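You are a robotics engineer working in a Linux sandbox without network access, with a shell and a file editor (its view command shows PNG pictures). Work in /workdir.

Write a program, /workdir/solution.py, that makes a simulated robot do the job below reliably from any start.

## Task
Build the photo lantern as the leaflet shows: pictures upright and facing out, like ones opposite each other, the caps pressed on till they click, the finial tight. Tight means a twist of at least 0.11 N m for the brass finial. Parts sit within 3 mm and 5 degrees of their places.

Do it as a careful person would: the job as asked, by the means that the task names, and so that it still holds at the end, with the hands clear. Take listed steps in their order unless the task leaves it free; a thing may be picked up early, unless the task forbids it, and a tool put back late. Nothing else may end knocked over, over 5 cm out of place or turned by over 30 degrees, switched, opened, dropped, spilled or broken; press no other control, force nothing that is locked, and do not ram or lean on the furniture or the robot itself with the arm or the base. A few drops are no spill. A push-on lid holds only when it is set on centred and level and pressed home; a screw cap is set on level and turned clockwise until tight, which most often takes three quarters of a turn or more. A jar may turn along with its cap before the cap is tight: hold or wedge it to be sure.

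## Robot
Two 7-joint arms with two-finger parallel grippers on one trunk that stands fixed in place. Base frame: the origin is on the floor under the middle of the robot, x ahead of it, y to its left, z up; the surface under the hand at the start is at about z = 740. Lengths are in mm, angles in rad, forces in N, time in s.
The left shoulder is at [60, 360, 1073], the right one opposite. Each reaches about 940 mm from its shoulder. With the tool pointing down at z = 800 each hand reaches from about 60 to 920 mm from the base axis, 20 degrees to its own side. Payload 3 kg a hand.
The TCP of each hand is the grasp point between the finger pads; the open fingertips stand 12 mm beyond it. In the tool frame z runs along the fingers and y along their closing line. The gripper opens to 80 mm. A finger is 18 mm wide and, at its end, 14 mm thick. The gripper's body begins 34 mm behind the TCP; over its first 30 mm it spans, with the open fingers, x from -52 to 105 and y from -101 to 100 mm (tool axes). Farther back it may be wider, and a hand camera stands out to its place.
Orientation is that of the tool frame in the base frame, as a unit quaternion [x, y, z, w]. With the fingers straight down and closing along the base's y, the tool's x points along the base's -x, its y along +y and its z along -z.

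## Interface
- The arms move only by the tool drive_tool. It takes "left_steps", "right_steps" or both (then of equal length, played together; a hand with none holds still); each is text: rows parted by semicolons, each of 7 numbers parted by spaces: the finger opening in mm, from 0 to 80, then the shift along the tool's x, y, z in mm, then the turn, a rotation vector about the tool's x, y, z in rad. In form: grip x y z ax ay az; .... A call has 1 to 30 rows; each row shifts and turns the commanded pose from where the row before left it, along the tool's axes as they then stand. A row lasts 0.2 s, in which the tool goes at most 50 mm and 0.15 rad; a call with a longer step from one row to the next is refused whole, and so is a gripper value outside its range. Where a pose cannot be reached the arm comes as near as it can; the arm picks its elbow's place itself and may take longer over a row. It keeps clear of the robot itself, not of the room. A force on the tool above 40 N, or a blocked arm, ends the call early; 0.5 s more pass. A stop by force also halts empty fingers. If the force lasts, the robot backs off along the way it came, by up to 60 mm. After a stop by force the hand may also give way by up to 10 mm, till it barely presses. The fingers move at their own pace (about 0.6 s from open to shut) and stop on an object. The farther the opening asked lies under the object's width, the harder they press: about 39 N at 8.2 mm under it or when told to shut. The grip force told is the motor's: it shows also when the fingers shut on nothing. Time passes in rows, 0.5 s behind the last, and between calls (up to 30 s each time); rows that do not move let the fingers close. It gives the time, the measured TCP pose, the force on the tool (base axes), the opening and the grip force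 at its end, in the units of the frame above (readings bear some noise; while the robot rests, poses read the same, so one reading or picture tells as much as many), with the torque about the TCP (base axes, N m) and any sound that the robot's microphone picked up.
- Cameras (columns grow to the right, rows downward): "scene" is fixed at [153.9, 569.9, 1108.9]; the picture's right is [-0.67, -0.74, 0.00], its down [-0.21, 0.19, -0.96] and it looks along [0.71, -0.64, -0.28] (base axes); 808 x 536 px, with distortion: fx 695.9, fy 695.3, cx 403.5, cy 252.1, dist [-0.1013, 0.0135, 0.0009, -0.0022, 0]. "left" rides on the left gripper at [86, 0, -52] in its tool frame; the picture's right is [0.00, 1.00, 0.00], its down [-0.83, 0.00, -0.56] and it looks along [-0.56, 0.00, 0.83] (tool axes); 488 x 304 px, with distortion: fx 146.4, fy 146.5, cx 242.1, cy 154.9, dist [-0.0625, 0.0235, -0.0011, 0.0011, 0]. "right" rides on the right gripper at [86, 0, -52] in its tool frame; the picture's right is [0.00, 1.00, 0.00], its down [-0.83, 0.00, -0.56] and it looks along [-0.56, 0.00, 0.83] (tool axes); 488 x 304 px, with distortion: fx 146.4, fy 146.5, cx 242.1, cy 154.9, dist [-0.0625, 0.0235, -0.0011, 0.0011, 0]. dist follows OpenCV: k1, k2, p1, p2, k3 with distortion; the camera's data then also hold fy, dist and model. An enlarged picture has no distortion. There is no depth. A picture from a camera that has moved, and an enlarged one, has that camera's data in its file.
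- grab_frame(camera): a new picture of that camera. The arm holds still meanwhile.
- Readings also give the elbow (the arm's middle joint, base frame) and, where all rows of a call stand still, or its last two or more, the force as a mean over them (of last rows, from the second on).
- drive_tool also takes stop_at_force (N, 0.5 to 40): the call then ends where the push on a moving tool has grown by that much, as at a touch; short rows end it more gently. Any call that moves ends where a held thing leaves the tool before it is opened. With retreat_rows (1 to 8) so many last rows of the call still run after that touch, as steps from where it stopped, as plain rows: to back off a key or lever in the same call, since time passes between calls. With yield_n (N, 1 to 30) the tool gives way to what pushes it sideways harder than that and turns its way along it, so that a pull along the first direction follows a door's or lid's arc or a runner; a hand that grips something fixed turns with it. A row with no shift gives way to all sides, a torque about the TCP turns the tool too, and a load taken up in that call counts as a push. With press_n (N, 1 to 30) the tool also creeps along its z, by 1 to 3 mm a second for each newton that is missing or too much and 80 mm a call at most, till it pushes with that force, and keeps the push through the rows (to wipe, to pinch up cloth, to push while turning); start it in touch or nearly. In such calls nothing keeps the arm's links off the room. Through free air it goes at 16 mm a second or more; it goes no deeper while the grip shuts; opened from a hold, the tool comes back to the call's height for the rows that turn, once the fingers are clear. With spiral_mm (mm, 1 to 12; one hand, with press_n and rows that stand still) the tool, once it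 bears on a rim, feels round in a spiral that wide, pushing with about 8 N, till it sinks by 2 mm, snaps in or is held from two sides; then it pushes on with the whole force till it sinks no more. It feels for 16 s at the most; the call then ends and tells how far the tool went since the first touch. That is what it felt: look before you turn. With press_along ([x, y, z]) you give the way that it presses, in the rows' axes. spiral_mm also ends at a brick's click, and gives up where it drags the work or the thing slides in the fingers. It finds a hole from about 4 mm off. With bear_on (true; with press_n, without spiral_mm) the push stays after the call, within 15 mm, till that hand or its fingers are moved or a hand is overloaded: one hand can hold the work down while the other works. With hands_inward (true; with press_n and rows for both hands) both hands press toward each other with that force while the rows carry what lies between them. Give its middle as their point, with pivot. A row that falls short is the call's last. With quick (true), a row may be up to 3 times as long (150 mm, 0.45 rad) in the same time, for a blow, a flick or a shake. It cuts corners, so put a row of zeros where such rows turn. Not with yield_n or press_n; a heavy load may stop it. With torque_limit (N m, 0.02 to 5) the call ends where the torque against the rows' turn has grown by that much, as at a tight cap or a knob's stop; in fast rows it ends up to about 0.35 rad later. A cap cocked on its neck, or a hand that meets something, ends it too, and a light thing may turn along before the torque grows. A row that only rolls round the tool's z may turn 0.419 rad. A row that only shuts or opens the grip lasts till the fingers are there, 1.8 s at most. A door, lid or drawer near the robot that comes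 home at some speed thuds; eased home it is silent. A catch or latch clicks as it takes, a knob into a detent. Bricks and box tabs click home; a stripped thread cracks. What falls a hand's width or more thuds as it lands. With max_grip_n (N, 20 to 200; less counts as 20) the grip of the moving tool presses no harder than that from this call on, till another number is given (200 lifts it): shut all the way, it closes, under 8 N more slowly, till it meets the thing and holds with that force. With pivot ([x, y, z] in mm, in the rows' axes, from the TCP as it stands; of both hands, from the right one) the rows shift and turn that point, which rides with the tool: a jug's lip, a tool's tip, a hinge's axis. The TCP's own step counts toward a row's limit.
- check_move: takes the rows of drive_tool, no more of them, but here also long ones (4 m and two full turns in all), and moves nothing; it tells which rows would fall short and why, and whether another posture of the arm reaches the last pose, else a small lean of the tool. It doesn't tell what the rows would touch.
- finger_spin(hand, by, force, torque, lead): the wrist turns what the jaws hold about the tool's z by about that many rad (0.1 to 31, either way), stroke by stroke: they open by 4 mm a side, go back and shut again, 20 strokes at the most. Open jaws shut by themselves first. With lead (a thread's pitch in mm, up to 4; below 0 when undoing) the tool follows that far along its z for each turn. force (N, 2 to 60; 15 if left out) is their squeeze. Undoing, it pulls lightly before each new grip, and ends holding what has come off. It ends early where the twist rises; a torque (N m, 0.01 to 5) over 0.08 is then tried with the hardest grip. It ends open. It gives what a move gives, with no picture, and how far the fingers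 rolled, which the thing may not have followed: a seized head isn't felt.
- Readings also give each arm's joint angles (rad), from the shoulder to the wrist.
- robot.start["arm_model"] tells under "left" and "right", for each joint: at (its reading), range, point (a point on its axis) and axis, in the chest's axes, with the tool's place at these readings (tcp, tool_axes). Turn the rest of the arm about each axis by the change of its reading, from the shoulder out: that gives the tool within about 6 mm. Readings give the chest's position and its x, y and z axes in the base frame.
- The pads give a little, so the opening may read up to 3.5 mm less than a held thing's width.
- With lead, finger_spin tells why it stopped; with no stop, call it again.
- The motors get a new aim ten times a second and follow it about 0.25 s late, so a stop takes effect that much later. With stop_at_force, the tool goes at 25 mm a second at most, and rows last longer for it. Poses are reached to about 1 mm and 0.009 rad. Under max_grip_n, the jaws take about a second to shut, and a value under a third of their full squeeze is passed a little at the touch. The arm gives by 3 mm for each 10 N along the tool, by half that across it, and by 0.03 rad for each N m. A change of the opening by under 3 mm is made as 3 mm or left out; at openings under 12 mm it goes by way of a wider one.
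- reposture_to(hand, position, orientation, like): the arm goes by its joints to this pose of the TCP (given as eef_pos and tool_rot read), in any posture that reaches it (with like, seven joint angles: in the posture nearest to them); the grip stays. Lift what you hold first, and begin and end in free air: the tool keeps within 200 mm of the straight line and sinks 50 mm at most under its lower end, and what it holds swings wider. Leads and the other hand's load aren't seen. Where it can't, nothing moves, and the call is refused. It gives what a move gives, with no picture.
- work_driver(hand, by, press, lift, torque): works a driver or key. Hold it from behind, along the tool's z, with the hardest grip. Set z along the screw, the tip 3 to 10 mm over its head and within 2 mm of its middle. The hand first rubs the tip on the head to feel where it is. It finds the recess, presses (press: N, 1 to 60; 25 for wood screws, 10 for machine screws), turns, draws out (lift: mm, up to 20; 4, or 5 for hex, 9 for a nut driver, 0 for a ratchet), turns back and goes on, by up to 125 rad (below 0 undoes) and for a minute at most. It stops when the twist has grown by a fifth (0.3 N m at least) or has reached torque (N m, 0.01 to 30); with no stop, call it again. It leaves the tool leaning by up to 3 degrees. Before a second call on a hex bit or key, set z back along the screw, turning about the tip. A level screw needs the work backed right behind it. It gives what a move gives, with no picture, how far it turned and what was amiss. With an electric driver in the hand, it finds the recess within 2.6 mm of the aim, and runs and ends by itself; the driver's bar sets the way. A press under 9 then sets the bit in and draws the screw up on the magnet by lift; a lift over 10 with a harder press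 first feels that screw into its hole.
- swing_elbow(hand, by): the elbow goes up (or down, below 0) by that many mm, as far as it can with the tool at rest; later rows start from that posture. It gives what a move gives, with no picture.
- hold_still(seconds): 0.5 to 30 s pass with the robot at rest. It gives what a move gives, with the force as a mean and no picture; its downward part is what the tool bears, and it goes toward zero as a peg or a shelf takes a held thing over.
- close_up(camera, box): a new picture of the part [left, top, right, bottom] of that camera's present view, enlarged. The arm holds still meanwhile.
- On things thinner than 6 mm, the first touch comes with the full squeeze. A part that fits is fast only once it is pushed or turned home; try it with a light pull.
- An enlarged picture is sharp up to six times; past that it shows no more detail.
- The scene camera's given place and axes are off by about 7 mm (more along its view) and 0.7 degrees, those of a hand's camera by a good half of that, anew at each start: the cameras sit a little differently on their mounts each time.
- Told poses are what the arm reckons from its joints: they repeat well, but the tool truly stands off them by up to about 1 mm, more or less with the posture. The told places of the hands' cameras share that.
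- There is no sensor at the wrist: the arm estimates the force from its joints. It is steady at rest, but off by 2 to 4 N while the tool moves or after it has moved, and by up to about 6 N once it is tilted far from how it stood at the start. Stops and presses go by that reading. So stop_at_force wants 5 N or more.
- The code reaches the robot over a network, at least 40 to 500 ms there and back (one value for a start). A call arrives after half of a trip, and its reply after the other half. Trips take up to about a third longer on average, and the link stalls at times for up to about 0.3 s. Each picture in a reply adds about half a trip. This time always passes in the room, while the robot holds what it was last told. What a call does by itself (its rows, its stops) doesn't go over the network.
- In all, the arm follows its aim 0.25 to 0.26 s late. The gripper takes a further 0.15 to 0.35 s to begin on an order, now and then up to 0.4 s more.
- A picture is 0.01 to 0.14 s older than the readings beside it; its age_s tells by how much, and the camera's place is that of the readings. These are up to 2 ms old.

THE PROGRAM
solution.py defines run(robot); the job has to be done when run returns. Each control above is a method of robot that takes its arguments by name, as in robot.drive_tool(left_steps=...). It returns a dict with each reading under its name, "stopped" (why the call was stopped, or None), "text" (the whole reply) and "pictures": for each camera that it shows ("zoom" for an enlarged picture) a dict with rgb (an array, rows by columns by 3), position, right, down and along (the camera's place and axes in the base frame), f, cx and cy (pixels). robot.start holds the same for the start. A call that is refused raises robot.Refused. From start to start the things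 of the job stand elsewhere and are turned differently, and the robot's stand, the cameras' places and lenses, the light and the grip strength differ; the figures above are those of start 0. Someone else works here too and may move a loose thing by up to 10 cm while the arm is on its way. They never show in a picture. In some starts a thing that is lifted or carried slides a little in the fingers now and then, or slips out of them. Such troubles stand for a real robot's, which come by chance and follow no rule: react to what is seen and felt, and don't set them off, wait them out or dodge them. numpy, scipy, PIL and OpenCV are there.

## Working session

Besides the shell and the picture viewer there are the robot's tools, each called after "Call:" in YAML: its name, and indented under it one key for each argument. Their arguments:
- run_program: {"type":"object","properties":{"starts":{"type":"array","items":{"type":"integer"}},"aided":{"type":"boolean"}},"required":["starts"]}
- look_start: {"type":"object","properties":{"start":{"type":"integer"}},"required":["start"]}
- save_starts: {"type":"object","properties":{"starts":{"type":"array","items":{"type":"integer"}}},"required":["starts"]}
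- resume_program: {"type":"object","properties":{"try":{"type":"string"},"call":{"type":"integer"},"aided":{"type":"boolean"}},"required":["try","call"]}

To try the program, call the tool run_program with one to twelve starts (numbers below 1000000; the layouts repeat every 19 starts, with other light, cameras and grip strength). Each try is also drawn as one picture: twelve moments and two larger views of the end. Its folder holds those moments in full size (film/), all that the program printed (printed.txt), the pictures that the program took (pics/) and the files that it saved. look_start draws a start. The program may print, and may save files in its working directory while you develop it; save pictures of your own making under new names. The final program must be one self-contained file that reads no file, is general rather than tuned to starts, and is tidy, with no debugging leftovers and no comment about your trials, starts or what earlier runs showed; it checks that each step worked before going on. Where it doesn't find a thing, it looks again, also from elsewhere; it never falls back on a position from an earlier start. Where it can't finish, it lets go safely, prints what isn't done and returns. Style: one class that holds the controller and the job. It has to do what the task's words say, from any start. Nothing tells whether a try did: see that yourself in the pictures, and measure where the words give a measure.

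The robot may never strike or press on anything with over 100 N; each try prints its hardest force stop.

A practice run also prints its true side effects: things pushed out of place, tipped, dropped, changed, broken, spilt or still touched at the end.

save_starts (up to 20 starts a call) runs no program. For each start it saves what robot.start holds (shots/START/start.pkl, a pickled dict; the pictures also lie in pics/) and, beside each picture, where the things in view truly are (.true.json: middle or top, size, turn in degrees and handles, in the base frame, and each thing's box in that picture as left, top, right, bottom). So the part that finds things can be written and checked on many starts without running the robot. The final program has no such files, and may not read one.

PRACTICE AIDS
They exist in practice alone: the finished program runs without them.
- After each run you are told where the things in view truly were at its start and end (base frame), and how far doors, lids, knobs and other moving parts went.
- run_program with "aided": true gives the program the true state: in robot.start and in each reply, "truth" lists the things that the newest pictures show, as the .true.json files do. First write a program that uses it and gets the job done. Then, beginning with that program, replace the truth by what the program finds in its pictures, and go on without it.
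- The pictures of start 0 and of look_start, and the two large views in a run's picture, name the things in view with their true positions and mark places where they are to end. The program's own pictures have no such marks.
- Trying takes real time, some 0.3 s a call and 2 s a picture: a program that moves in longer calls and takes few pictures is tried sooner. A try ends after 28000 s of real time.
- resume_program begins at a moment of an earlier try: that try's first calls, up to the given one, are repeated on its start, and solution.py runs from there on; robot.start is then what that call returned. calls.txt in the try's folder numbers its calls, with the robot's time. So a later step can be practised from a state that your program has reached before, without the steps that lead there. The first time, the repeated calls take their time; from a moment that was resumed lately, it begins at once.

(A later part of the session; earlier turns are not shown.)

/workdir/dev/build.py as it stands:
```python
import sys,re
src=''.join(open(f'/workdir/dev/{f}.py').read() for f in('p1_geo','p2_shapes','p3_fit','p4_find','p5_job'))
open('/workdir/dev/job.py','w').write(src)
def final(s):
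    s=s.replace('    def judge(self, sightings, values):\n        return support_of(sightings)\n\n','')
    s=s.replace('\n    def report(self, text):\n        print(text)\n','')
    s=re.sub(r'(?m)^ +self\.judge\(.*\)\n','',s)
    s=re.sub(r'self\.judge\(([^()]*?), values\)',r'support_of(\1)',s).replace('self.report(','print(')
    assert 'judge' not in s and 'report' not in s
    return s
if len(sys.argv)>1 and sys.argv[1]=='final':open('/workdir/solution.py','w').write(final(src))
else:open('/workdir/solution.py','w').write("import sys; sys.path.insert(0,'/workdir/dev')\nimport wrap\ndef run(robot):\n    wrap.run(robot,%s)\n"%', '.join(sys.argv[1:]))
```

View /tmp/a.png

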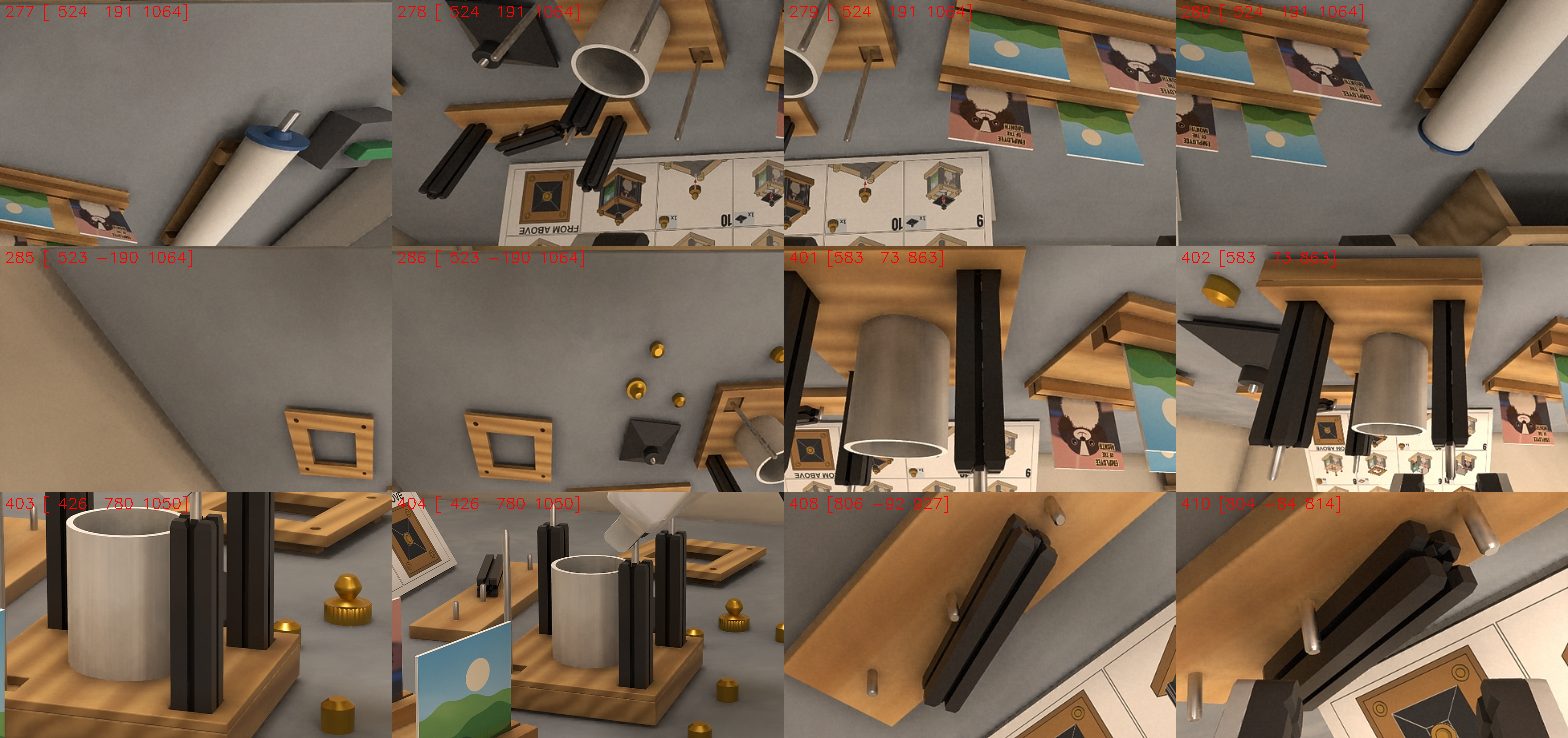

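```bash
cd /workdir/dev && grep -l Traceback ../runs/05*/log.txt ../runs/04[5-9]*/log.txt; python3 build.py && cat ../solution.py
```

```text
../runs/047_start144/log.txt
../runs/047_start145/log.txt
import sys; sys.path.insert(0,'/workdir/dev')
import wrap
def run(robot):
    wrap.run(robot,)
```

Call:
run_program:
  starts: [208,210,211,212,213,214,215,216,217,218,219,220]

```text
start 208: the program ran to its end; ended at 1580 s after 1006 calls; force stops 0; side effects: none; picture: runs/055_start208/film.png
truly, at the start (base frame, mm): lantern base middle [731.0, 38.0, 804.0], turned -87.0 degrees; battery tea light middle [635.0, 167.0, 760.0], turned -175.0 degrees; diffuser tube middle [635.0, 256.0, 775.0], turned -168.0 degrees; top frame middle [770.0, -305.0, 752.0], turned -97.0 degrees; lantern roof middle [760.0, -102.0, 766.0], turned -97.0 degrees; corner post middle [882.0, -37.0, 798.0], turned -86.0 degrees; dog picture pane middle [761.0, 327.0, 791.0], turned -103.0 degrees; corner post middle [886.0, -93.0, 798.0], turned -86.0 degrees; hills picture pane middle [735.0, 218.0, 791.0], turned -103.0 degrees; corner post middle [890.0, -148.0, 798.0], turned -86.0 degrees; dog picture pane middle [823.0, 197.0, 791.0], turned -103.0 degrees; corner post middle [894.0, -204.0, 798.0], turned -86.0 degrees; hills picture pane middle [849.0, 306.0, 791.0], turned -103.0 degrees; push cap middle [630.0, 112.0, 747.0], turned 175.0 degrees; push cap middle [636.0, 29.0, 747.0], turned -176.0 degrees; push cap middle [630.0, -113.0, 747.0], turned -168.0 degrees
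truly, at the end (base frame, mm): 
Setback: the tube has slipped out.
Setback: the roof is not where it was.
The lantern is built.

start 210: the program ran to its end; ended at 1341 s after 914 calls; force stops 0; side effects: none; picture: runs/055_start210/film.png
truly, at the start (base frame, mm): lantern base middle [719.0, 31.0, 804.0], turned -91.0 degrees; battery tea light middle [605.0, 171.0, 760.0], turned -166.0 degrees; diffuser tube middle [651.0, 264.0, 775.0], turned -147.0 degrees; top frame middle [745.0, -329.0, 752.0], turned -99.0 degrees; lantern roof middle [724.0, -103.0, 766.0], turned -96.0 degrees; corner post middle [857.0, -5.0, 798.0], turned -81.0 degrees; dog picture pane middle [751.0, 344.0, 791.0], turned -88.0 degrees; corner post middle [866.0, -60.0, 798.0], turned -81.0 degrees; hills picture pane middle [755.0, 232.0, 791.0], turned -88.0 degrees; corner post middle [875.0, -115.0, 798.0], turned -81.0 degrees; dog picture pane middle [845.0, 235.0, 791.0], turned -88.0 degrees; corner post middle [884.0, -170.0, 798.0], turned -81.0 degrees; hills picture pane middle [841.0, 347.0, 791.0], turned -88.0 degrees; push cap middle [597.0, 77.0, 747.0], turned -161.0 degrees; push cap middle [597.0, 117.0, 747.0], turned 177.0 degrees; push cap middle [596.0, -10.0, 747.0], turned -177.0 degrees
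truly, at the end (base frame, mm): lantern base middle [719.0, 31.0, 804.0], turned -91.0 degrees; battery tea light middle [719.0, 31.0, 784.0], turned 163.0 degrees; diffuser tube middle [719.0, 31.0, 799.0], turned -178.0 degrees; top frame middle [719.0, 31.0, 855.0], turned -91.0 degrees; lantern roof middle [719.0, 31.0, 878.0], turned -90.0 degrees; corner post middle [765.0, 75.0, 805.0], turned -91.0 degrees; dog picture pane middle [764.0, 31.0, 807.0], turned 89.0 degrees; corner post middle [674.0, 77.0, 805.0], turned -91.0 degrees; hills picture pane middle [718.0, -14.0, 807.0], turned -1.0 degrees; corner post middle [673.0, -13.0, 805.0], turned 0.0 degrees; dog picture pane middle [674.0, 32.0, 807.0], turned -91.0 degrees; corner post middle [763.0, -14.0, 805.0], turned -1.0 degrees; hills picture pane middle [719.0, 76.0, 807.0], turned 180.0 degrees; push cap middle [764.0, 75.0, 867.0], turned 150.0 degrees; push cap middle [674.0, 77.0, 867.0], turned 175.0 degrees; push cap middle [673.0, -13.0, 867.0], turned -176.0 degrees
Setback: the cap is not where it was.
The lantern is built.

start 211: the program ran to its end; ended at 1023 s after 900 calls; force stops 0; side effects: none; picture: runs/055_start211/film.png
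truly, at the start (base frame, mm): lantern base middle [714.0, 31.0, 804.0], turned -75.0 degrees; battery tea light middle [615.0, 150.0, 760.0], turned 175.0 degrees; diffuser tube middle [674.0, 252.0, 775.0], turned -149.0 degrees; top frame middle [698.0, -275.0, 752.0], turned -100.0 degrees; lantern roof middle [733.0, -156.0, 766.0], turned -90.0 degrees; corner post middle [834.0, -147.0, 798.0], turned -94.0 degrees; dog picture pane middle [764.0, 304.0, 791.0], turned -84.0 degrees; corner post middle [830.0, -203.0, 798.0], turned -94.0 degrees; hills picture pane middle [775.0, 193.0, 791.0], turned -84.0 degrees; corner post middle [826.0, -259.0, 798.0], turned -94.0 degrees; dog picture pane middle [864.0, 201.0, 791.0], turned -84.0 degrees; corner post middle [822.0, -315.0, 798.0], turned -94.0 degrees; hills picture pane middle [854.0, 313.0, 791.0], turned -84.0 degrees; push cap middle [678.0, 174.0, 747.0], turned -173.0 degrees; push cap middle [676.0, 141.0, 747.0], turned -164.0 degrees; push cap middle [672.0, -73.0, 747.0], turned -175.0 degrees
truly, at the end (base frame, mm): lantern base middle [714.0, 31.0, 804.0], turned -76.0 degrees; battery tea light middle [715.0, 31.0, 784.0], turned 160.0 degrees; diffuser tube middle [715.0, 31.0, 799.0], turned 165.0 degrees; top frame middle [714.0, 31.0, 855.0], turned -76.0 degrees; lantern roof middle [714.0, 31.0, 878.0], turned -75.0 degrees; corner post middle [769.0, -2.0, 805.0], turned -77.0 degrees; dog picture pane middle [758.0, 43.0, 807.0], turned 104.0 degrees; corner post middle [659.0, 64.0, 805.0], turned 14.0 degrees; hills picture pane middle [702.0, 75.0, 807.0], turned -165.0 degrees; corner post middle [681.0, -24.0, 805.0], turned -76.0 degrees; dog picture pane middle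 [671.0, 19.0, 807.0], turned -76.0 degrees; corner post middle [747.0, 86.0, 805.0], turned 12.0 degrees; hills picture pane middle [725.0, -13.0, 807.0], turned 15.0 degrees; push cap middle [659.0, 63.0, 867.0], turned 171.0 degrees; push cap middle [747.0, 86.0, 867.0], turned -167.0 degrees; push cap middle [769.0, -1.0, 867.0], turned 139.0 degrees
The lantern is built.

start 212: the program ran to its end; ended at 1498 s after 936 calls; force stops 0; side effects: none; picture: runs/055_start212/film.png
truly, at the start (base frame, mm): lantern base middle [714.0, 22.0, 804.0], turned -103.0 degrees; battery tea light middle [672.0, 150.0, 760.0], turned 176.0 degrees; diffuser tube middle [671.0, 234.0, 775.0], turned -173.0 degrees; top frame middle [689.0, -274.0, 752.0], turned -116.0 degrees; lantern roof middle [737.0, -119.0, 766.0], turned -86.0 degrees; corner post middle [906.0, -63.0, 798.0], turned -108.0 degrees; dog picture pane middle [766.0, 284.0, 791.0], turned -69.0 degrees; corner post middle [888.0, -116.0, 798.0], turned -108.0 degrees; hills picture pane middle [806.0, 180.0, 791.0], turned -69.0 degrees; corner post middle [871.0, -170.0, 798.0], turned -108.0 degrees; dog picture pane middle [890.0, 212.0, 791.0], turned -69.0 degrees; corner post middle [853.0, -223.0, 798.0], turned -108.0 degrees; hills picture pane middle [850.0, 316.0, 791.0], turned -69.0 degrees; push cap middle [601.0, 99.0, 747.0], turned 173.0 degrees; push cap middle [574.0, 38.0, 747.0], turned -175.0 degrees; push cap middle [599.0, -5.0, 747.0], turned 173.0 degrees
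truly, at the end (base frame, mm): lantern base middle [714.0, 22.0, 804.0], turned -103.0 degrees; battery tea light middle [715.0, 22.0, 784.0], turned 118.0 degrees; diffuser tube middle [715.0, 22.0, 799.0], turned 129.0 degrees; top frame middle [714.0, 22.0, 855.0], turned -104.0 degrees; lantern roof middle [714.0, 23.0, 878.0], turned -103.0 degrees; corner post middle [768.0, 56.0, 805.0], turned -103.0 degrees; dog picture pane middle [758.0, 12.0, 807.0], turned 77.0 degrees; corner post middle [748.0, -32.0, 805.0], turned -14.0 degrees; hills picture pane middle [724.0, 66.0, 807.0], turned 167.0 degrees; corner post middle [660.0, -11.0, 805.0], turned -12.0 degrees; dog picture pane middle [670.0, 33.0, 807.0], turned -103.0 degrees; corner post middle [680.0, 77.0, 805.0], turned -104.0 degrees; hills picture pane middle [704.0, -22.0, 807.0], turned -13.0 degrees; push cap middle [680.0, 76.0, 867.0], turned 175.0 degrees; push cap middle [768.0, 56.0, 867.0], turned -143.0 degrees; push cap middle [660.0, -11.0, 867.0], turned -109.0 degrees
The lantern is built.

start 213: the program ran to its end; ended at 1350 s after 1037 calls; force stops 0; side effects: none; picture: runs/055_start213/film.png
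truly, at the start (base frame, mm): lantern base middle [763.0, 20.0, 804.0], turned -59.0 degrees; battery tea light middle [666.0, 213.0, 760.0], turned -168.0 degrees; diffuser tube middle [658.0, 301.0, 775.0], turned 176.0 degrees; top frame middle [675.0, -298.0, 752.0], turned -82.0 degrees; lantern roof middle [707.0, -161.0, 766.0], turned -87.0 degrees; corner post middle [841.0, -159.0, 798.0], turned -96.0 degrees; dog picture pane middle [779.0, 309.0, 791.0], turned -89.0 degrees; corner post middle [835.0, -215.0, 798.0], turned -96.0 degrees; hills picture pane middle [780.0, 197.0, 791.0], turned -89.0 degrees; corner post middle [829.0, -271.0, 798.0], turned -96.0 degrees; dog picture pane middle [870.0, 198.0, 791.0], turned -89.0 degrees; corner post middle [823.0, -326.0, 798.0], turned -96.0 degrees; hills picture pane middle [869.0, 310.0, 791.0], turned -89.0 degrees; push cap middle [644.0, 91.0, 747.0], turned 162.0 degrees; push cap middle [649.0, -78.0, 747.0], turned -168.0 degrees; push cap middle [635.0, 1.0, 747.0], turned 150.0 degrees
truly, at the end (base frame, mm): lantern base middle [763.0, 21.0, 804.0], turned -59.0 degrees; battery tea light middle [764.0, 20.0, 784.0], turned 177.0 degrees; diffuser tube middle [764.0, 20.0, 799.0], turned 162.0 degrees; top frame middle [763.0, 21.0, 855.0], turned -60.0 degrees; lantern roof middle [763.0, 21.0, 878.0], turned -60.0 degrees; corner post middle [825.0, 5.0, 805.0], turned -58.0 degrees; dog picture pane middle [801.0, 44.0, 807.0], turned 121.0 degrees; corner post middle [701.0, 36.0, 805.0], turned -59.0 degrees; hills picture pane middle [787.0, -18.0, 807.0], turned 31.0 degrees; corner post middle [748.0, -41.0, 805.0], turned -150.0 degrees; dog picture pane middle [725.0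, -2.0, 807.0], turned -59.0 degrees; corner post middle [779.0, 83.0, 805.0], turned 32.0 degrees; hills picture pane middle [740.0, 59.0, 807.0], turned -149.0 degrees; push cap middle [701.0, 36.0, 867.0], turned 177.0 degrees; push cap middle [747.0, -41.0, 867.0], turned -167.0 degrees; push cap middle [825.0, 5.0, 867.0], turned 150.0 degrees
Setback: the roof has slipped out.
Setback: the finial has slipped out.
The lantern is built.

start 214: the program ran to its end; ended at 1182 s after 956 calls; force stops 0; side effects: none; picture: runs/055_start214/film.png
truly, at the start (base frame, mm): lantern base middle [730.0, 14.0, 804.0], turned -66.0 degrees; battery tea light middle [624.0, 144.0, 760.0], turned -164.0 degrees; diffuser tube middle [658.0, 301.0, 775.0], turned -177.0 degrees; top frame middle [630.0, -258.0, 752.0], turned -86.0 degrees; lantern roof middle [768.0, -151.0, 766.0], turned -109.0 degrees; corner post middle [877.0, -114.0, 798.0], turned -91.0 degrees; dog picture pane middle [761.0, 324.0, 791.0], turned -97.0 degrees; corner post middle [876.0, -170.0, 798.0], turned -91.0 degrees; hills picture pane middle [748.0, 213.0, 791.0], turned -97.0 degrees; corner post middle [876.0, -226.0, 798.0], turned -91.0 degrees; dog picture pane middle [837.0, 202.0, 791.0], turned -97.0 degrees; corner post middle [875.0, -282.0, 798.0], turned -91.0 degrees; hills picture pane middle [851.0, 314.0, 791.0], turned -97.0 degrees; push cap middle [573.0, 28.0, 747.0], turned -179.0 degrees; push cap middle [582.0, 65.0, 747.0], turned -155.0 degrees; push cap middle [583.0, -8.0, 747.0], turned 160.0 degrees
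truly, at the end (base frame, mm): lantern base middle [730.0, 14.0, 804.0], turned -66.0 degrees; battery tea light middle [730.0, 13.0, 784.0], turned -155.0 degrees; diffuser tube middle [731.0, 13.0, 799.0], turned 162.0 degrees; top frame middle [729.0, 14.0, 855.0], turned -66.0 degrees; lantern roof middle [729.0, 14.0, 878.0], turned -65.0 degrees; corner post middle [752.0, 74.0, 805.0], turned -66.0 degrees; dog picture pane middle [771.0, 33.0, 807.0], turned 114.0 degrees; corner post middle [707.0, -45.0, 805.0], turned -67.0 degrees; hills picture pane middle [749.0, -27.0, 807.0], turned 24.0 degrees; corner post middle [670.0, 37.0, 805.0], turned -65.0 degrees; dog picture pane middle [689.0, -4.0, 807.0], turned -66.0 degrees; corner post middle [790.0, -9.0, 805.0], turned -66.0 degrees; hills picture pane middle [712.0, 56.0, 807.0], turned -156.0 degrees; push cap middle [670.0, 37.0, 867.0], turned 159.0 degrees; push cap middle [753.0, 73.0, 867.0], turned -146.0 degrees; push cap middle [789.0, -9.0, 867.0], turned 123.0 degrees
Setback: the dog has slipped out.
The lantern is built.

start 215: the program ran to its end; ended at 1015 s after 874 calls; force stops 1, the hardest at 40 N; side effects: none; picture: runs/055_start215/film.png
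truly, at the start (base frame, mm): lantern base middle [707.0, 35.0, 804.0], turned -97.0 degrees; battery tea light middle [680.0, 176.0, 760.0], turned -168.0 degrees; diffuser tube middle [671.0, 267.0, 775.0], turned -169.0 degrees; top frame middle [680.0, -286.0, 752.0], turned -99.0 degrees; lantern roof middle [721.0, -162.0, 766.0], turned -84.0 degrees; corner post middle [827.0, -78.0, 798.0], turned -84.0 degrees; dog picture pane middle [742.0, 308.0, 791.0], turned -89.0 degrees; corner post middle [833.0, -134.0, 798.0], turned -84.0 degrees; hills picture pane middle [745.0, 196.0, 791.0], turned -89.0 degrees; corner post middle [839.0, -190.0, 798.0], turned -84.0 degrees; dog picture pane middle [835.0, 198.0, 791.0], turned -89.0 degrees; corner post middle [845.0, -245.0, 798.0], turned -84.0 degrees; hills picture pane middle [832.0, 310.0, 791.0], turned -89.0 degrees; push cap middle [591.0, 82.0, 747.0], turned 161.0 degrees; push cap middle [596.0, 47.0, 747.0], turned 152.0 degrees; push cap middle [579.0, 4.0, 747.0], turned 161.0 degrees
truly, at the end (base frame, mm): lantern base middle [707.0, 35.0, 804.0], turned -97.0 degrees; battery tea light middle [708.0, 34.0, 784.0], turned 49.0 degrees; diffuser tube middle [708.0, 35.0, 799.0], turned 124.0 degrees; top frame middle [707.0, 35.0, 855.0], turned -97.0 degrees; lantern roof middle [707.0, 35.0, 878.0], turned -96.0 degrees; corner post middle [758.0, 73.0, 805.0], turned -98.0 degrees; dog picture pane middle [752.0, 29.0, 807.0], turned 82.0 degrees; corner post middle [657.0, -4.0, 805.0], turned -7.0 degrees; hills picture pane middle [713.0, 80.0, 807.0], turned 172.0 degrees; corner post middle [668.0, 85.0, 805.0], turned -7.0 degrees; dog picture pane middle [662.0, 40.0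, 807.0], turned -98.0 degrees; corner post middle [746.0, -16.0, 805.0], turned -8.0 degrees; hills picture pane middle [702.0, -10.0, 807.0], turned -7.0 degrees; push cap middle [668.0, 85.0, 867.0], turned 153.0 degrees; push cap middle [758.0, 74.0, 867.0], turned 82.0 degrees; push cap middle [657.0, -4.0, 867.0], turned -161.0 degrees
The lantern is built.

start 216: the program ran to its end; ended at 1261 s after 918 calls; force stops 0; side effects: none; picture: runs/055_start216/film.png
truly, at the start (base frame, mm): lantern base middle [757.0, 31.0, 804.0], turned -109.0 degrees; battery tea light middle [637.0, 173.0, 760.0], turned 172.0 degrees; diffuser tube middle [626.0, 250.0, 775.0], turned -159.0 degrees; top frame middle [676.0, -264.0, 752.0], turned -92.0 degrees; lantern roof middle [734.0, -139.0, 766.0], turned -59.0 degrees; corner post middle [843.0, -149.0, 798.0], turned -93.0 degrees; dog picture pane middle [749.0, 327.0, 791.0], turned -80.0 degrees; corner post middle [840.0, -205.0, 798.0], turned -93.0 degrees; hills picture pane middle [770.0, 217.0, 791.0], turned -80.0 degrees; corner post middle [838.0, -261.0, 798.0], turned -93.0 degrees; dog picture pane middle [858.0, 233.0, 791.0], turned -80.0 degrees; corner post middle [835.0, -317.0, 798.0], turned -93.0 degrees; hills picture pane middle [838.0, 343.0, 791.0], turned -80.0 degrees; push cap middle [643.0, 106.0, 747.0], turned -171.0 degrees; push cap middle [602.0, 57.0, 747.0], turned 172.0 degrees; push cap middle [624.0, -15.0, 747.0], turned -172.0 degrees
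truly, at the end (base frame, mm): lantern base middle [726.0, 44.0, 804.0], turned -114.0 degrees; battery tea light middle [727.0, 44.0, 784.0], turned -92.0 degrees; diffuser tube middle [727.0, 44.0, 799.0], turned 161.0 degrees; top frame middle [726.0, 44.0, 855.0], turned -115.0 degrees; lantern roof middle [726.0, 44.0, 878.0], turned -23.0 degrees; corner post middle [786.0, 67.0, 805.0], turned -115.0 degrees; dog picture pane middle [767.0, 26.0, 807.0], turned 66.0 degrees; corner post middle [704.0, 104.0, 805.0], turned -25.0 degrees; hills picture pane middle [746.0, 86.0, 807.0], turned 156.0 degrees; corner post middle [749.0, -16.0, 805.0], turned -114.0 degrees; dog picture pane middle [685.0, 64.0, 807.0], turned -115.0 degrees; corner post middle [666.0, 21.0, 805.0], turned -22.0 degrees; hills picture pane middle [708.0, 3.0, 807.0], turned -24.0 degrees; push cap middle [785.0, 67.0, 867.0], turned -166.0 degrees; push cap middle [703.0, 104.0, 867.0], turned 132.0 degrees; push cap middle [666.0, 22.0, 867.0], turned -164.0 degrees
The lantern is built.

start 217: the program ran to its end; ended at 1305 s after 1036 calls; force stops 0; side effects: none; picture: runs/055_start217/film.png
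truly, at the start (base frame, mm): lantern base middle [753.0, 26.0, 804.0], turned -61.0 degrees; battery tea light middle [618.0, 186.0, 760.0], turned 171.0 degrees; diffuser tube middle [669.0, 280.0, 775.0], turned 166.0 degrees; top frame middle [685.0, -317.0, 752.0], turned -81.0 degrees; lantern roof middle [778.0, -159.0, 766.0], turned -92.0 degrees; corner post middle [908.0, -116.0, 798.0], turned -93.0 degrees; dog picture pane middle [746.0, 306.0, 791.0], turned -89.0 degrees; corner post middle [905.0, -172.0, 798.0], turned -93.0 degrees; hills picture pane middle [749.0, 194.0, 791.0], turned -89.0 degrees; corner post middle [902.0, -228.0, 798.0], turned -93.0 degrees; dog picture pane middle [839.0, 196.0, 791.0], turned -89.0 degrees; corner post middle [899.0, -284.0, 798.0], turned -93.0 degrees; hills picture pane middle [836.0, 308.0, 791.0], turned -89.0 degrees; push cap middle [615.0, 116.0, 747.0], turned 177.0 degrees; push cap middle [625.0, 45.0, 747.0], turned 152.0 degrees; push cap middle [600.0, -16.0, 747.0], turned -160.0 degrees
truly, at the end (base frame, mm): lantern base middle [753.0, 26.0, 804.0], turned -60.0 degrees; battery tea light middle [754.0, 25.0, 784.0], turned -174.0 degrees; diffuser tube middle [754.0, 26.0, 799.0], turned 135.0 degrees; top frame middle [753.0, 25.0, 855.0], turned -61.0 degrees; lantern roof middle [753.0, 25.0, 879.0], turned -60.0 degrees; corner post middle [815.0, 8.0, 805.0], turned -59.0 degrees; dog picture pane middle [792.0, 48.0, 807.0], turned 119.0 degrees; corner post middle [692.0, 42.0, 805.0], turned -60.0 degrees; hills picture pane middle [732.0, 65.0, 807.0], turned -151.0 degrees; corner post middle [771.0, 87.0, 805.0], turned -61.0 degrees; dog picture pane middle [715.0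, 3.0, 807.0], turned -60.0 degrees; corner post middle [737.0, -36.0, 805.0], turned -60.0 degrees; hills picture pane middle [776.0, -14.0, 807.0], turned 29.0 degrees; push cap middle [692.0, 42.0, 867.0], turned -180.0 degrees; push cap middle [815.0, 9.0, 867.0], turned 147.0 degrees; push cap middle [770.0, 87.0, 867.0], turned 166.0 degrees
Setback: the dog has slipped out.
The lantern is built.

start 218: the program ran to its end; ended at 1574 s after 937 calls; force stops 0; side effects: ln shade on the floor; picture: runs/055_start218/film.png
truly, at the start (base frame, mm): lantern base middle [714.0, 14.0, 804.0], turned -75.0 degrees; battery tea light middle [700.0, 131.0, 760.0], turned 168.0 degrees; diffuser tube middle [676.0, 290.0, 775.0], turned 159.0 degrees; top frame middle [714.0, -313.0, 752.0], turned -77.0 degrees; lantern roof middle [723.0, -135.0, 766.0], turned -106.0 degrees; corner post middle [860.0, -112.0, 798.0], turned -90.0 degrees; dog picture pane middle [764.0, 341.0, 791.0], turned -93.0 degrees; corner post middle [860.0, -168.0, 798.0], turned -90.0 degrees; hills picture pane middle [757.0, 229.0, 791.0], turned -93.0 degrees; corner post middle [860.0, -224.0, 798.0], turned -90.0 degrees; dog picture pane middle [847.0, 224.0, 791.0], turned -93.0 degrees; corner post middle [860.0, -280.0, 798.0], turned -90.0 degrees; hills picture pane middle [853.0, 336.0, 791.0], turned -93.0 degrees; push cap middle [599.0, 117.0, 747.0], turned 158.0 degrees; push cap middle [594.0, 26.0, 747.0], turned -172.0 degrees; push cap middle [594.0, 80.0, 747.0], turned -168.0 degrees
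truly, at the end (base frame, mm): lantern base middle [714.0, 14.0, 804.0], turned -75.0 degrees; battery tea light middle [715.0, 13.0, 784.0], turned -177.0 degrees; diffuser tube middle [925.0, -506.0, 28.0], turned 88.0 degrees; top frame middle [714.0, -313.0, 752.0], turned -77.0 degrees; lantern roof middle [723.0, -135.0, 766.0], turned -106.0 degrees; corner post middle [860.0, -112.0, 798.0], turned -90.0 degrees; dog picture pane middle [764.0, 341.0, 791.0], turned -93.0 degrees; corner post middle [860.0, -168.0, 798.0], turned -90.0 degrees; hills picture pane middle [757.0, 229.0, 791.0], turned -93.0 degrees; corner post middle [860.0, -224.0, 798.0], turned -90.0 degrees; dog picture pane middle [847.0, 224.0, 791.0], turned -93.0 degrees; corner post middle [860.0, -280.0, 798.0], turned -90.0 degrees; hills picture pane middle [854.0, 336.0, 791.0], turned -93.0 degrees; push cap middle [599.0, 117.0, 747.0], turned 158.0 degrees; push cap middle [594.0, 26.0, 747.0], turned -172.0 degrees; push cap middle [594.0, 80.0, 747.0], turned -168.0 degrees
Setback: the tube has slipped out.
Setback: no tube stands ready to be taken.
Setback: no tube stands ready to be taken.
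Setback: no tube stands ready to be taken.
Setback: no tube stands ready to be taken.
Setback: no tube stands ready to be taken.
Not built in: 1 tube, 4 post, 2 dog, 2 hills, 1 frame, 4 cap, 1 roof, 1 finial.

start 219: the program ran to its end; ended at 1232 s after 1001 calls; force stops 0; side effects: none; picture: runs/055_start219/film.png
truly, at the start (base frame, mm): lantern base middle [710.0, 24.0, 804.0], turned -75.0 degrees; battery tea light middle [631.0, 158.0, 760.0], turned 150.0 degrees; diffuser tube middle [647.0, 237.0, 775.0], turned 152.0 degrees; top frame middle [664.0, -265.0, 752.0], turned -72.0 degrees; lantern roof middle [707.0, -122.0, 766.0], turned -82.0 degrees; corner post middle [848.0, -137.0, 798.0], turned -97.0 degrees; dog picture pane middle [739.0, 309.0, 791.0], turned -90.0 degrees; corner post middle [841.0, -192.0, 798.0], turned -97.0 degrees; hills picture pane middle [740.0, 197.0, 791.0], turned -90.0 degrees; corner post middle [835.0, -248.0, 798.0], turned -97.0 degrees; dog picture pane middle [830.0, 198.0, 791.0], turned -90.0 degrees; corner post middle [828.0, -304.0, 798.0], turned -97.0 degrees; hills picture pane middle [829.0, 310.0, 791.0], turned -90.0 degrees; push cap middle [588.0, 96.0, 747.0], turned 179.0 degrees; push cap middle [596.0, 63.0, 747.0], turned 163.0 degrees; push cap middle [584.0, -5.0, 747.0], turned -158.0 degrees
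truly, at the end (base frame, mm): lantern base middle [710.0, 25.0, 804.0], turned -75.0 degrees; battery tea light middle [711.0, 25.0, 784.0], turned 30.0 degrees; diffuser tube middle [711.0, 24.0, 799.0], turned 107.0 degrees; top frame middle [710.0, 25.0, 855.0], turned -75.0 degrees; lantern roof middle [709.0, 25.0, 878.0], turned -74.0 degrees; corner post middle [655.0, 57.0, 805.0], turned -75.0 degrees; dog picture pane middle [753.0, 36.0, 807.0], turned 105.0 degrees; corner post middle [678.0, -31.0, 805.0], turned -75.0 degrees; hills picture pane middle [721.0, -20.0, 807.0], turned 15.0 degrees; corner post middle [742.0, 80.0, 805.0], turned -166.0 degrees; dog picture pane middle [666.0, 13.0, 807.0], turned -76.0 degrees; corner post middle [765.0, -8.0, 805.0], turned -165.0 degrees; hills picture pane middle [698.0, 68.0, 807.0], turned -165.0 degrees; push cap middle [742.0, 80.0, 867.0], turned 179.0 degrees; push cap middle [655.0, 57.0, 867.0], turned 86.0 degrees; push cap middle [765.0, -8.0, 867.0], turned 171.0 degrees
Setback: the hills has slipped out.
The lantern is built.

start 220: the program ran to its end; ended at 1350 s after 896 calls; force stops 0; side effects: none; picture: runs/055_start220/film.png
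truly, at the start (base frame, mm): lantern base middle [720.0, 22.0, 804.0], turned -108.0 degrees; battery tea light middle [676.0, 151.0, 760.0], turned -154.0 degrees; diffuser tube middle [615.0, 251.0, 775.0], turned -164.0 degrees; top frame middle [690.0, -321.0, 752.0], turned -62.0 degrees; lantern roof middle [723.0, -132.0, 766.0], turned -85.0 degrees; corner post middle [863.0, -152.0, 798.0], turned -101.0 degrees; dog picture pane middle [764.0, 296.0, 791.0], turned -92.0 degrees; corner post middle [853.0, -207.0, 798.0], turned -101.0 degrees; hills picture pane middle [760.0, 184.0, 791.0], turned -92.0 degrees; corner post middle [842.0, -262.0, 798.0], turned -101.0 degrees; dog picture pane middle [850.0, 181.0, 791.0], turned -92.0 degrees; corner post middle [832.0, -317.0, 798.0], turned -101.0 degrees; hills picture pane middle [854.0, 293.0, 791.0], turned -92.0 degrees; push cap middle [615.0, 79.0, 747.0], turned -174.0 degrees; push cap middle [586.0, 30.0, 747.0], turned 167.0 degrees; push cap middle [599.0, -7.0, 747.0], turned -175.0 degrees
truly, at the end (base frame, mm): lantern base middle [720.0, 22.0, 804.0], turned -108.0 degrees; battery tea light middle [720.0, 22.0, 784.0], turned 128.0 degrees; diffuser tube middle [721.0, 21.0, 799.0], turned 163.0 degrees; top frame middle [720.0, 22.0, 855.0], turned -18.0 degrees; lantern roof middle [720.0, 22.0, 878.0], turned -107.0 degrees; corner post middle [777.0, 50.0, 805.0], turned -109.0 degrees; dog picture pane middle [763.0, 7.0, 807.0], turned 72.0 degrees; corner post middle [663.0, -7.0, 805.0], turned -18.0 degrees; hills picture pane middle [735.0, 65.0, 807.0], turned 162.0 degrees; corner post middle [692.0, 79.0, 805.0], turned -109.0 degrees; dog picture pane middle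 [677.0, 36.0, 807.0], turned -108.0 degrees; corner post middle [749.0, -35.0, 805.0], turned -108.0 degrees; hills picture pane middle [707.0, -21.0, 807.0], turned -18.0 degrees; push cap middle [692.0, 79.0, 867.0], turned 167.0 degrees; push cap middle [777.0, 51.0, 867.0], turned -165.0 degrees; push cap middle [663.0, -7.0, 867.0], turned 91.0 degrees
The lantern is built.
```

```bash
cd /workdir/dev && python3 build.py final && cmp /workdir/solution.py bak8/solution_054.py && echo same; wc /workdir/solution.py; ls /workdir/runs | tail -15
```

```text
same
  2411  16183 128937 /workdir/solution.py
055_start208
055_start210
055_start211
055_start212
055_start213
055_start214
055_start215
055_start216
055_start217
055_start218
055_start219
055_start220
rep
repa
repb
```

```bash
cd /workdir; tail -60 runs/055_start218/log.txt | cut -c1-220; cat runs/055_start218/printed.txt | tail -20
```

```text
    aim [-0.1  0.5 -0.1] [-3. -1.  6.] 0.17
#887 t1486.0 l swing_to<travel<travel<park<survey<seek n1  p[564.9,295.2,1134.6] F[0.4,0.3,0.6] Mz0.09 w79.4/0.0 q2.17,0.15  
    aim [-0.1  0.2 -0.5] [ 2. -3. -0.] 0.19
#888 t1487.7 l swing_to<travel<travel<park<survey<seek n1  p[470.0,330.1,1240.1] F[0.7,0.3,1.3] Mz-0.11 w79.4/0.1 q2.10,0.07  
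    aim [ 0.   0.1 -0. ] [ 0. -4.  0.] 0.20
#889 t1490.0 r swing_to<travel<travel<survey<seek n1  p[659.5,-260.2,1030.2] F[0.1,-0.2,1.1] Mz0.1 w80.1/0.1 q2.08,0.20  
    aim [-0.5 -0.2  0.1] [-4. -1.  4.] 0.15
#896 t1494.0 r swing_to<travel<travel<park<examine<seek n1  p[599.4,-321.0,1140.6] F[0.7,1.2,-0.1] Mz0.13 w80.1/0.0 q1.97,0.08  
    aim [-0.6 -1.   0.5] [ 2. -4. -2.] 0.17
#897 t1495.5 l swing_to<travel<travel<examine<seek n1  p[594.3,349.7,1126.6] F[0.8,-0.4,1.4] Mz-0.03 w79.4/0.0 q2.01,0.33  
    aim [-0.1 -0.1 -0.2] [-0.  0.  1.] 0.17
#898 t1497.2 l swing_to<travel<travel<examine<seek n1  p[718.8,369.5,1012.9] F[0.0,-0.4,1.1] Mz-0.12 w79.4/0.0 q1.70,0.60  
    aim [-0.  -0.1 -0.5] [-3.  1.  2.] 0.17
#899 t1499.3 l swing_to<travel<travel<examine<seek n1  p[842.9,389.3,900.0] F[1.1,-0.9,0.8] Mz0.07 w79.4/0.0 q0.98,0.89  
    aim [-0.4 -0.1 -0.1] [-2. -1.  3.] 0.19
#901 t1501.4 l swing_to<travel<travel<examine<seek n1  p[842.6,404.8,899.7] F[0.9,0.6,0.4] Mz-0.07 w79.4/0.1 q0.97,0.27  
    aim [-0.2  0.  -0.4] [ 0. -0. -3.] 0.17
#902 t1503.3 l swing_to<travel<travel<examine<seek n1  p[842.2,420.2,900.1] F[1.1,-0.6,1.4] Mz0.05 w79.4/0.0 q0.96,-0.36  
    aim [-0.2  0.  -0. ] [-2.  2. -2.] 0.16
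#904 t1505.4 l swing_to<travel<travel<examine<seek n1  p[841.1,429.0,900.2] F[0.4,0.1,0.3] Mz0.04 w79.4/0.0 q0.96,-0.98  
    aim [0.2 0.1 0.1] [ 1.  2. -1.] 0.15
#905 t1507.2 l swing_to<travel<travel<examine<seek n1  p[839.7,437.0,899.8] F[0.3,-0.1,1.9] Mz-0.01 w79.4/0.0 q0.98,-1.59  
    aim [ 0.2 -0.5 -0.3] [ 1. -1.  0.] 0.15
MADE OUT tube at [926.   416.   768.08] call 906 None 19s
#907 t1525.9 l swing_to<travel<travel<examine<seek n1  p[840.6,420.8,900.2] F[-0.1,-0.1,1.2] Mz-0.08 w79.4/0.1 q0.98,-0.77  
    aim [0.2 0.2 0.1] [-0.  0.  1.] 0.14
#908 t1528.0 l swing_to<travel<travel<examine<seek n1  p[841.4,404.0,900.3] F[-0.1,0.4,1.0] Mz-0.08 w79.4/0.1 q0.99,0.06  
    aim [0.1 0.3 0.2] [2. 0. 1.] 0.14
#909 t1530.0 l swing_to<travel<travel<examine<seek n1  p[842.0,386.9,900.0] F[0.9,0.9,1.8] Mz-0.08 w79.4/0.0 q0.99,0.90  
    aim [-0.2  0.1 -0.1] [2. 1. 0.] 0.13
#911 t1532.2 l swing_to<travel<travel<examine<seek n1  p[841.6,403.0,900.1] F[0.7,-0.9,1.4] Mz0.12 w79.4/0.1 q0.98,0.27  
    aim [-0.1  0.1 -0. ] [ 2.  0. -1.] 0.13
#912 t1533.9 l swing_to<travel<travel<examine<seek n1  p[841.4,418.7,900.4] F[1.2,-0.6,0.6] Mz-0.05 w79.4/0.0 q0.97,-0.36  
    aim [ 0.1 -0.3  0.3] [ 2.  2. -5.] 0.13
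#914 t1536.1 l swing_to<travel<travel<examine<seek n1  p[842.3,428.3,900.1] F[1.0,0.5,0.9] Mz-0.05 w79.4/0.0 q0.95,-0.97  
    aim [-0.   0.1 -0. ] [ 3.  3. -0.] 0.13
#915 t1537.8 l swing_to<travel<travel<examine<seek n1  p[843.2,437.8,900.1] F[0.7,-0.3,0.7] Mz0.06 w79.4/0.1 q0.94,-1.60  
    aim [-0.1  0.3 -0. ] [ 3.  0. -2.] 0.13
MADE OUT tube at [890.   412.   768.08] call 916 None 16s
#917 t1555.9 l swing_to<travel<travel<survey<seek n1  p[752.1,335.1,943.4] F[1.4,0.0,-0.3] Mz0.04 w79.4/0.1 q1.64,-1.03  
    aim [-0.1  0.1 -0.1] [-1. -1. -3.] 0.14
#918 t1557.9 l swing_to<travel<travel<survey<seek n1  p[661.2,232.6,986.3] F[0.2,-0.4,1.4] Mz-0.04 w79.4/0.0 q2.04,-0.35  
    aim [ 0.1  0.1 -0.5] [ 2. -2. -2.] 0.18
#919 t1560.0 l swing_to<travel<travel<survey<seek n1  p[569.9,130.0,1030.0] F[1.2,0.1,1.0] Mz-0.11 w79.4/0.0 q2.24,0.53  
    aim [-0.1  0.  -0.1] [-2. -1. -0.] 0.20
#926 t1563.7 l swing_to<travel<travel<park<survey<seek n1  p[520.0,230.4,1135.0] F[0.5,-0.6,1.7] Mz0.06 w79.4/0.1 q2.26,0.29  
    aim [ 0.   0.4 -0.1] [-2. -1.  2.] 0.18
#927 t1565.4 l swing_to<travel<travel<park<survey<seek n1  p[470.1,329.7,1240.6] F[1.6,-1.0,1.2] Mz0.03 w79.4/0.0 q2.10,0.07  
    aim [ 0.1 -0.3  0.5] [-2. -4.  6.] 0.20
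#928 t1566.7 r swing_to<travel<travel<survey<seek n1  p[584.6,-224.9,1084.8] F[1.2,0.5,0.4] Mz0.09 w80.1/0.1 q2.15,0.27  
    aim [-0.4  0.2 -0.3] [-2.  1. -0.] 0.14
#929 t1568.0 r swing_to<travel<travel<survey<seek n1  p[569.7,-130.1,1030.4] F[0.5,-0.5,-0.6] Mz0.09 w80.1/0.0 q2.24,0.54  
    aim [-0.3 -0.1  0.3] [-4.  1. -2.] 0.16
REPORT Setback: no tube stands ready to be taken. | call 935
#936 t1571.8 r swing_to<travel<travel<park<leave n1  p[584.6,-225.5,1085.8] F[0.3,1.8,-1.1] Mz0.19 w80.1/0.1 q2.15,0.28  
    aim [-0.2 -0.4  0.5] [ 2.  0. -3.] 0.30
#937 t1573.9 r swing_to<travel<travel<park<leave n1  p[600.5,-319.2,1140.5] F[-0.1,-0.7,-0.5] Mz0.22 w80.1/0.0 q1.96,0.07  
    aim [0.5 0.8 0.4] [-0.  0.  2.] 0.28
REPORT Not built in: 1 tube, 4 post, 2 dog, 2 hills, 1 frame, 4 cap, 1 roof, 1 finial. | call 937
END real 1781 cpu 560
Setback: the tube has slipped out.
Setback: no tube stands ready to be taken.
Setback: no tube stands ready to be taken.
Setback: no tube stands ready to be taken.
Setback: no tube stands ready to be taken.
Setback: no tube stands ready to be taken.
Not built in: 1 tube, 4 post, 2 dog, 2 hills, 1 frame, 4 cap, 1 roof, 1 finial.
```

```bash
cd /workdir; cmp solution.py dev/bak8/solution_054.py && echo same; grep -n "REPORT\|MADE OUT" runs/055_start218/log.txt | cut -c1-160 | head -30; ls runs/055_start218
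```

```text
same
175:REPORT Setback: the tube has slipped out. | call 146
237:MADE OUT tube at [986.   -52.   768.08] call 214 None 26s
252:MADE OUT tube at [990.   -74.   768.08] call 224 None 20s
267:MADE OUT tube at [988.   -22.   768.08] call 234 None 19s
288:MADE OUT tube at [714.4   13.98 821.11] call 247 None 27s
317:MADE OUT tube at [924.   192.   768.08] call 276 None 21s
330:REPORT Setback: no tube stands ready to be taken. | call 294
377:MADE OUT tube at [578.   446.   768.08] call 342 None 25s
408:MADE OUT tube at [986.   -52.   768.08] call 372 None 21s
429:MADE OUT tube at [944.   272.   768.08] call 385 None 18s
444:MADE OUT tube at [713.89  14.16 821.44] call 395 None 27s
487:MADE OUT tube at [572.   412.   768.08] call 443 None 32s
502:MADE OUT tube at [560.   434.   768.08] call 453 None 17s
517:MADE OUT tube at [588.   468.   768.08] call 463 None 25s
518:REPORT Setback: no tube stands ready to be taken. | call 463
581:MADE OUT tube at [944.   272.   768.08] call 531 None 28s
602:MADE OUT tube at [990.   -36.   768.08] call 544 None 19s
617:MADE OUT tube at [988.    -8.   768.08] call 554 None 19s
638:MADE OUT tube at [714.2   13.8  821.27] call 567 None 41s
667:MADE OUT tube at [924.   206.   768.08] call 596 None 13s
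696:MADE OUT tube at [562.   442.   768.08] call 625 None 23s
711:MADE OUT tube at [572.   462.   768.08] call 635 None 24s
712:REPORT Setback: no tube stands ready to be taken. | call 635
771:MADE OUT tube at [990.   -38.   768.08] call 701 None 18s
786:MADE OUT tube at [988.   -14.   768.08] call 711 None 14s
807:MADE OUT tube at [944.   272.   768.08] call 724 None 16s
822:MADE OUT tube at [714.43  14.06 820.99] call 734 None 23s
849:REPORT Setback: no tube stands ready to be taken. | call 771
896:MADE OUT tube at [570.   446.   768.08] call 819 None 16s
931:MADE OUT tube at [944.   272.   768.08] call 851 None 18s
calls.txt
film
film.png
fits
log.txt
look214.pkl
look224.pkl
look234.pkl
look247.pkl
look276.pkl
look342.pkl
look372.pkl
look385.pkl
look395.pkl
look443.pkl
look453.pkl
look463.pkl
look531.pkl
look544.pkl
look554.pkl
look567.pkl
look596.pkl
look625.pkl
look635.pkl
look701.pkl
look711.pkl
look724.pkl
look734.pkl
look819.pkl
look851.pkl
look864.pkl
look877.pkl
look906.pkl
look916.pkl
pics
printed.txt
rec.txt
solution.py
state136.pkl
state165.pkl
state313.pkl
state480.pkl
state652.pkl
state790.pkl
state90.pkl
```

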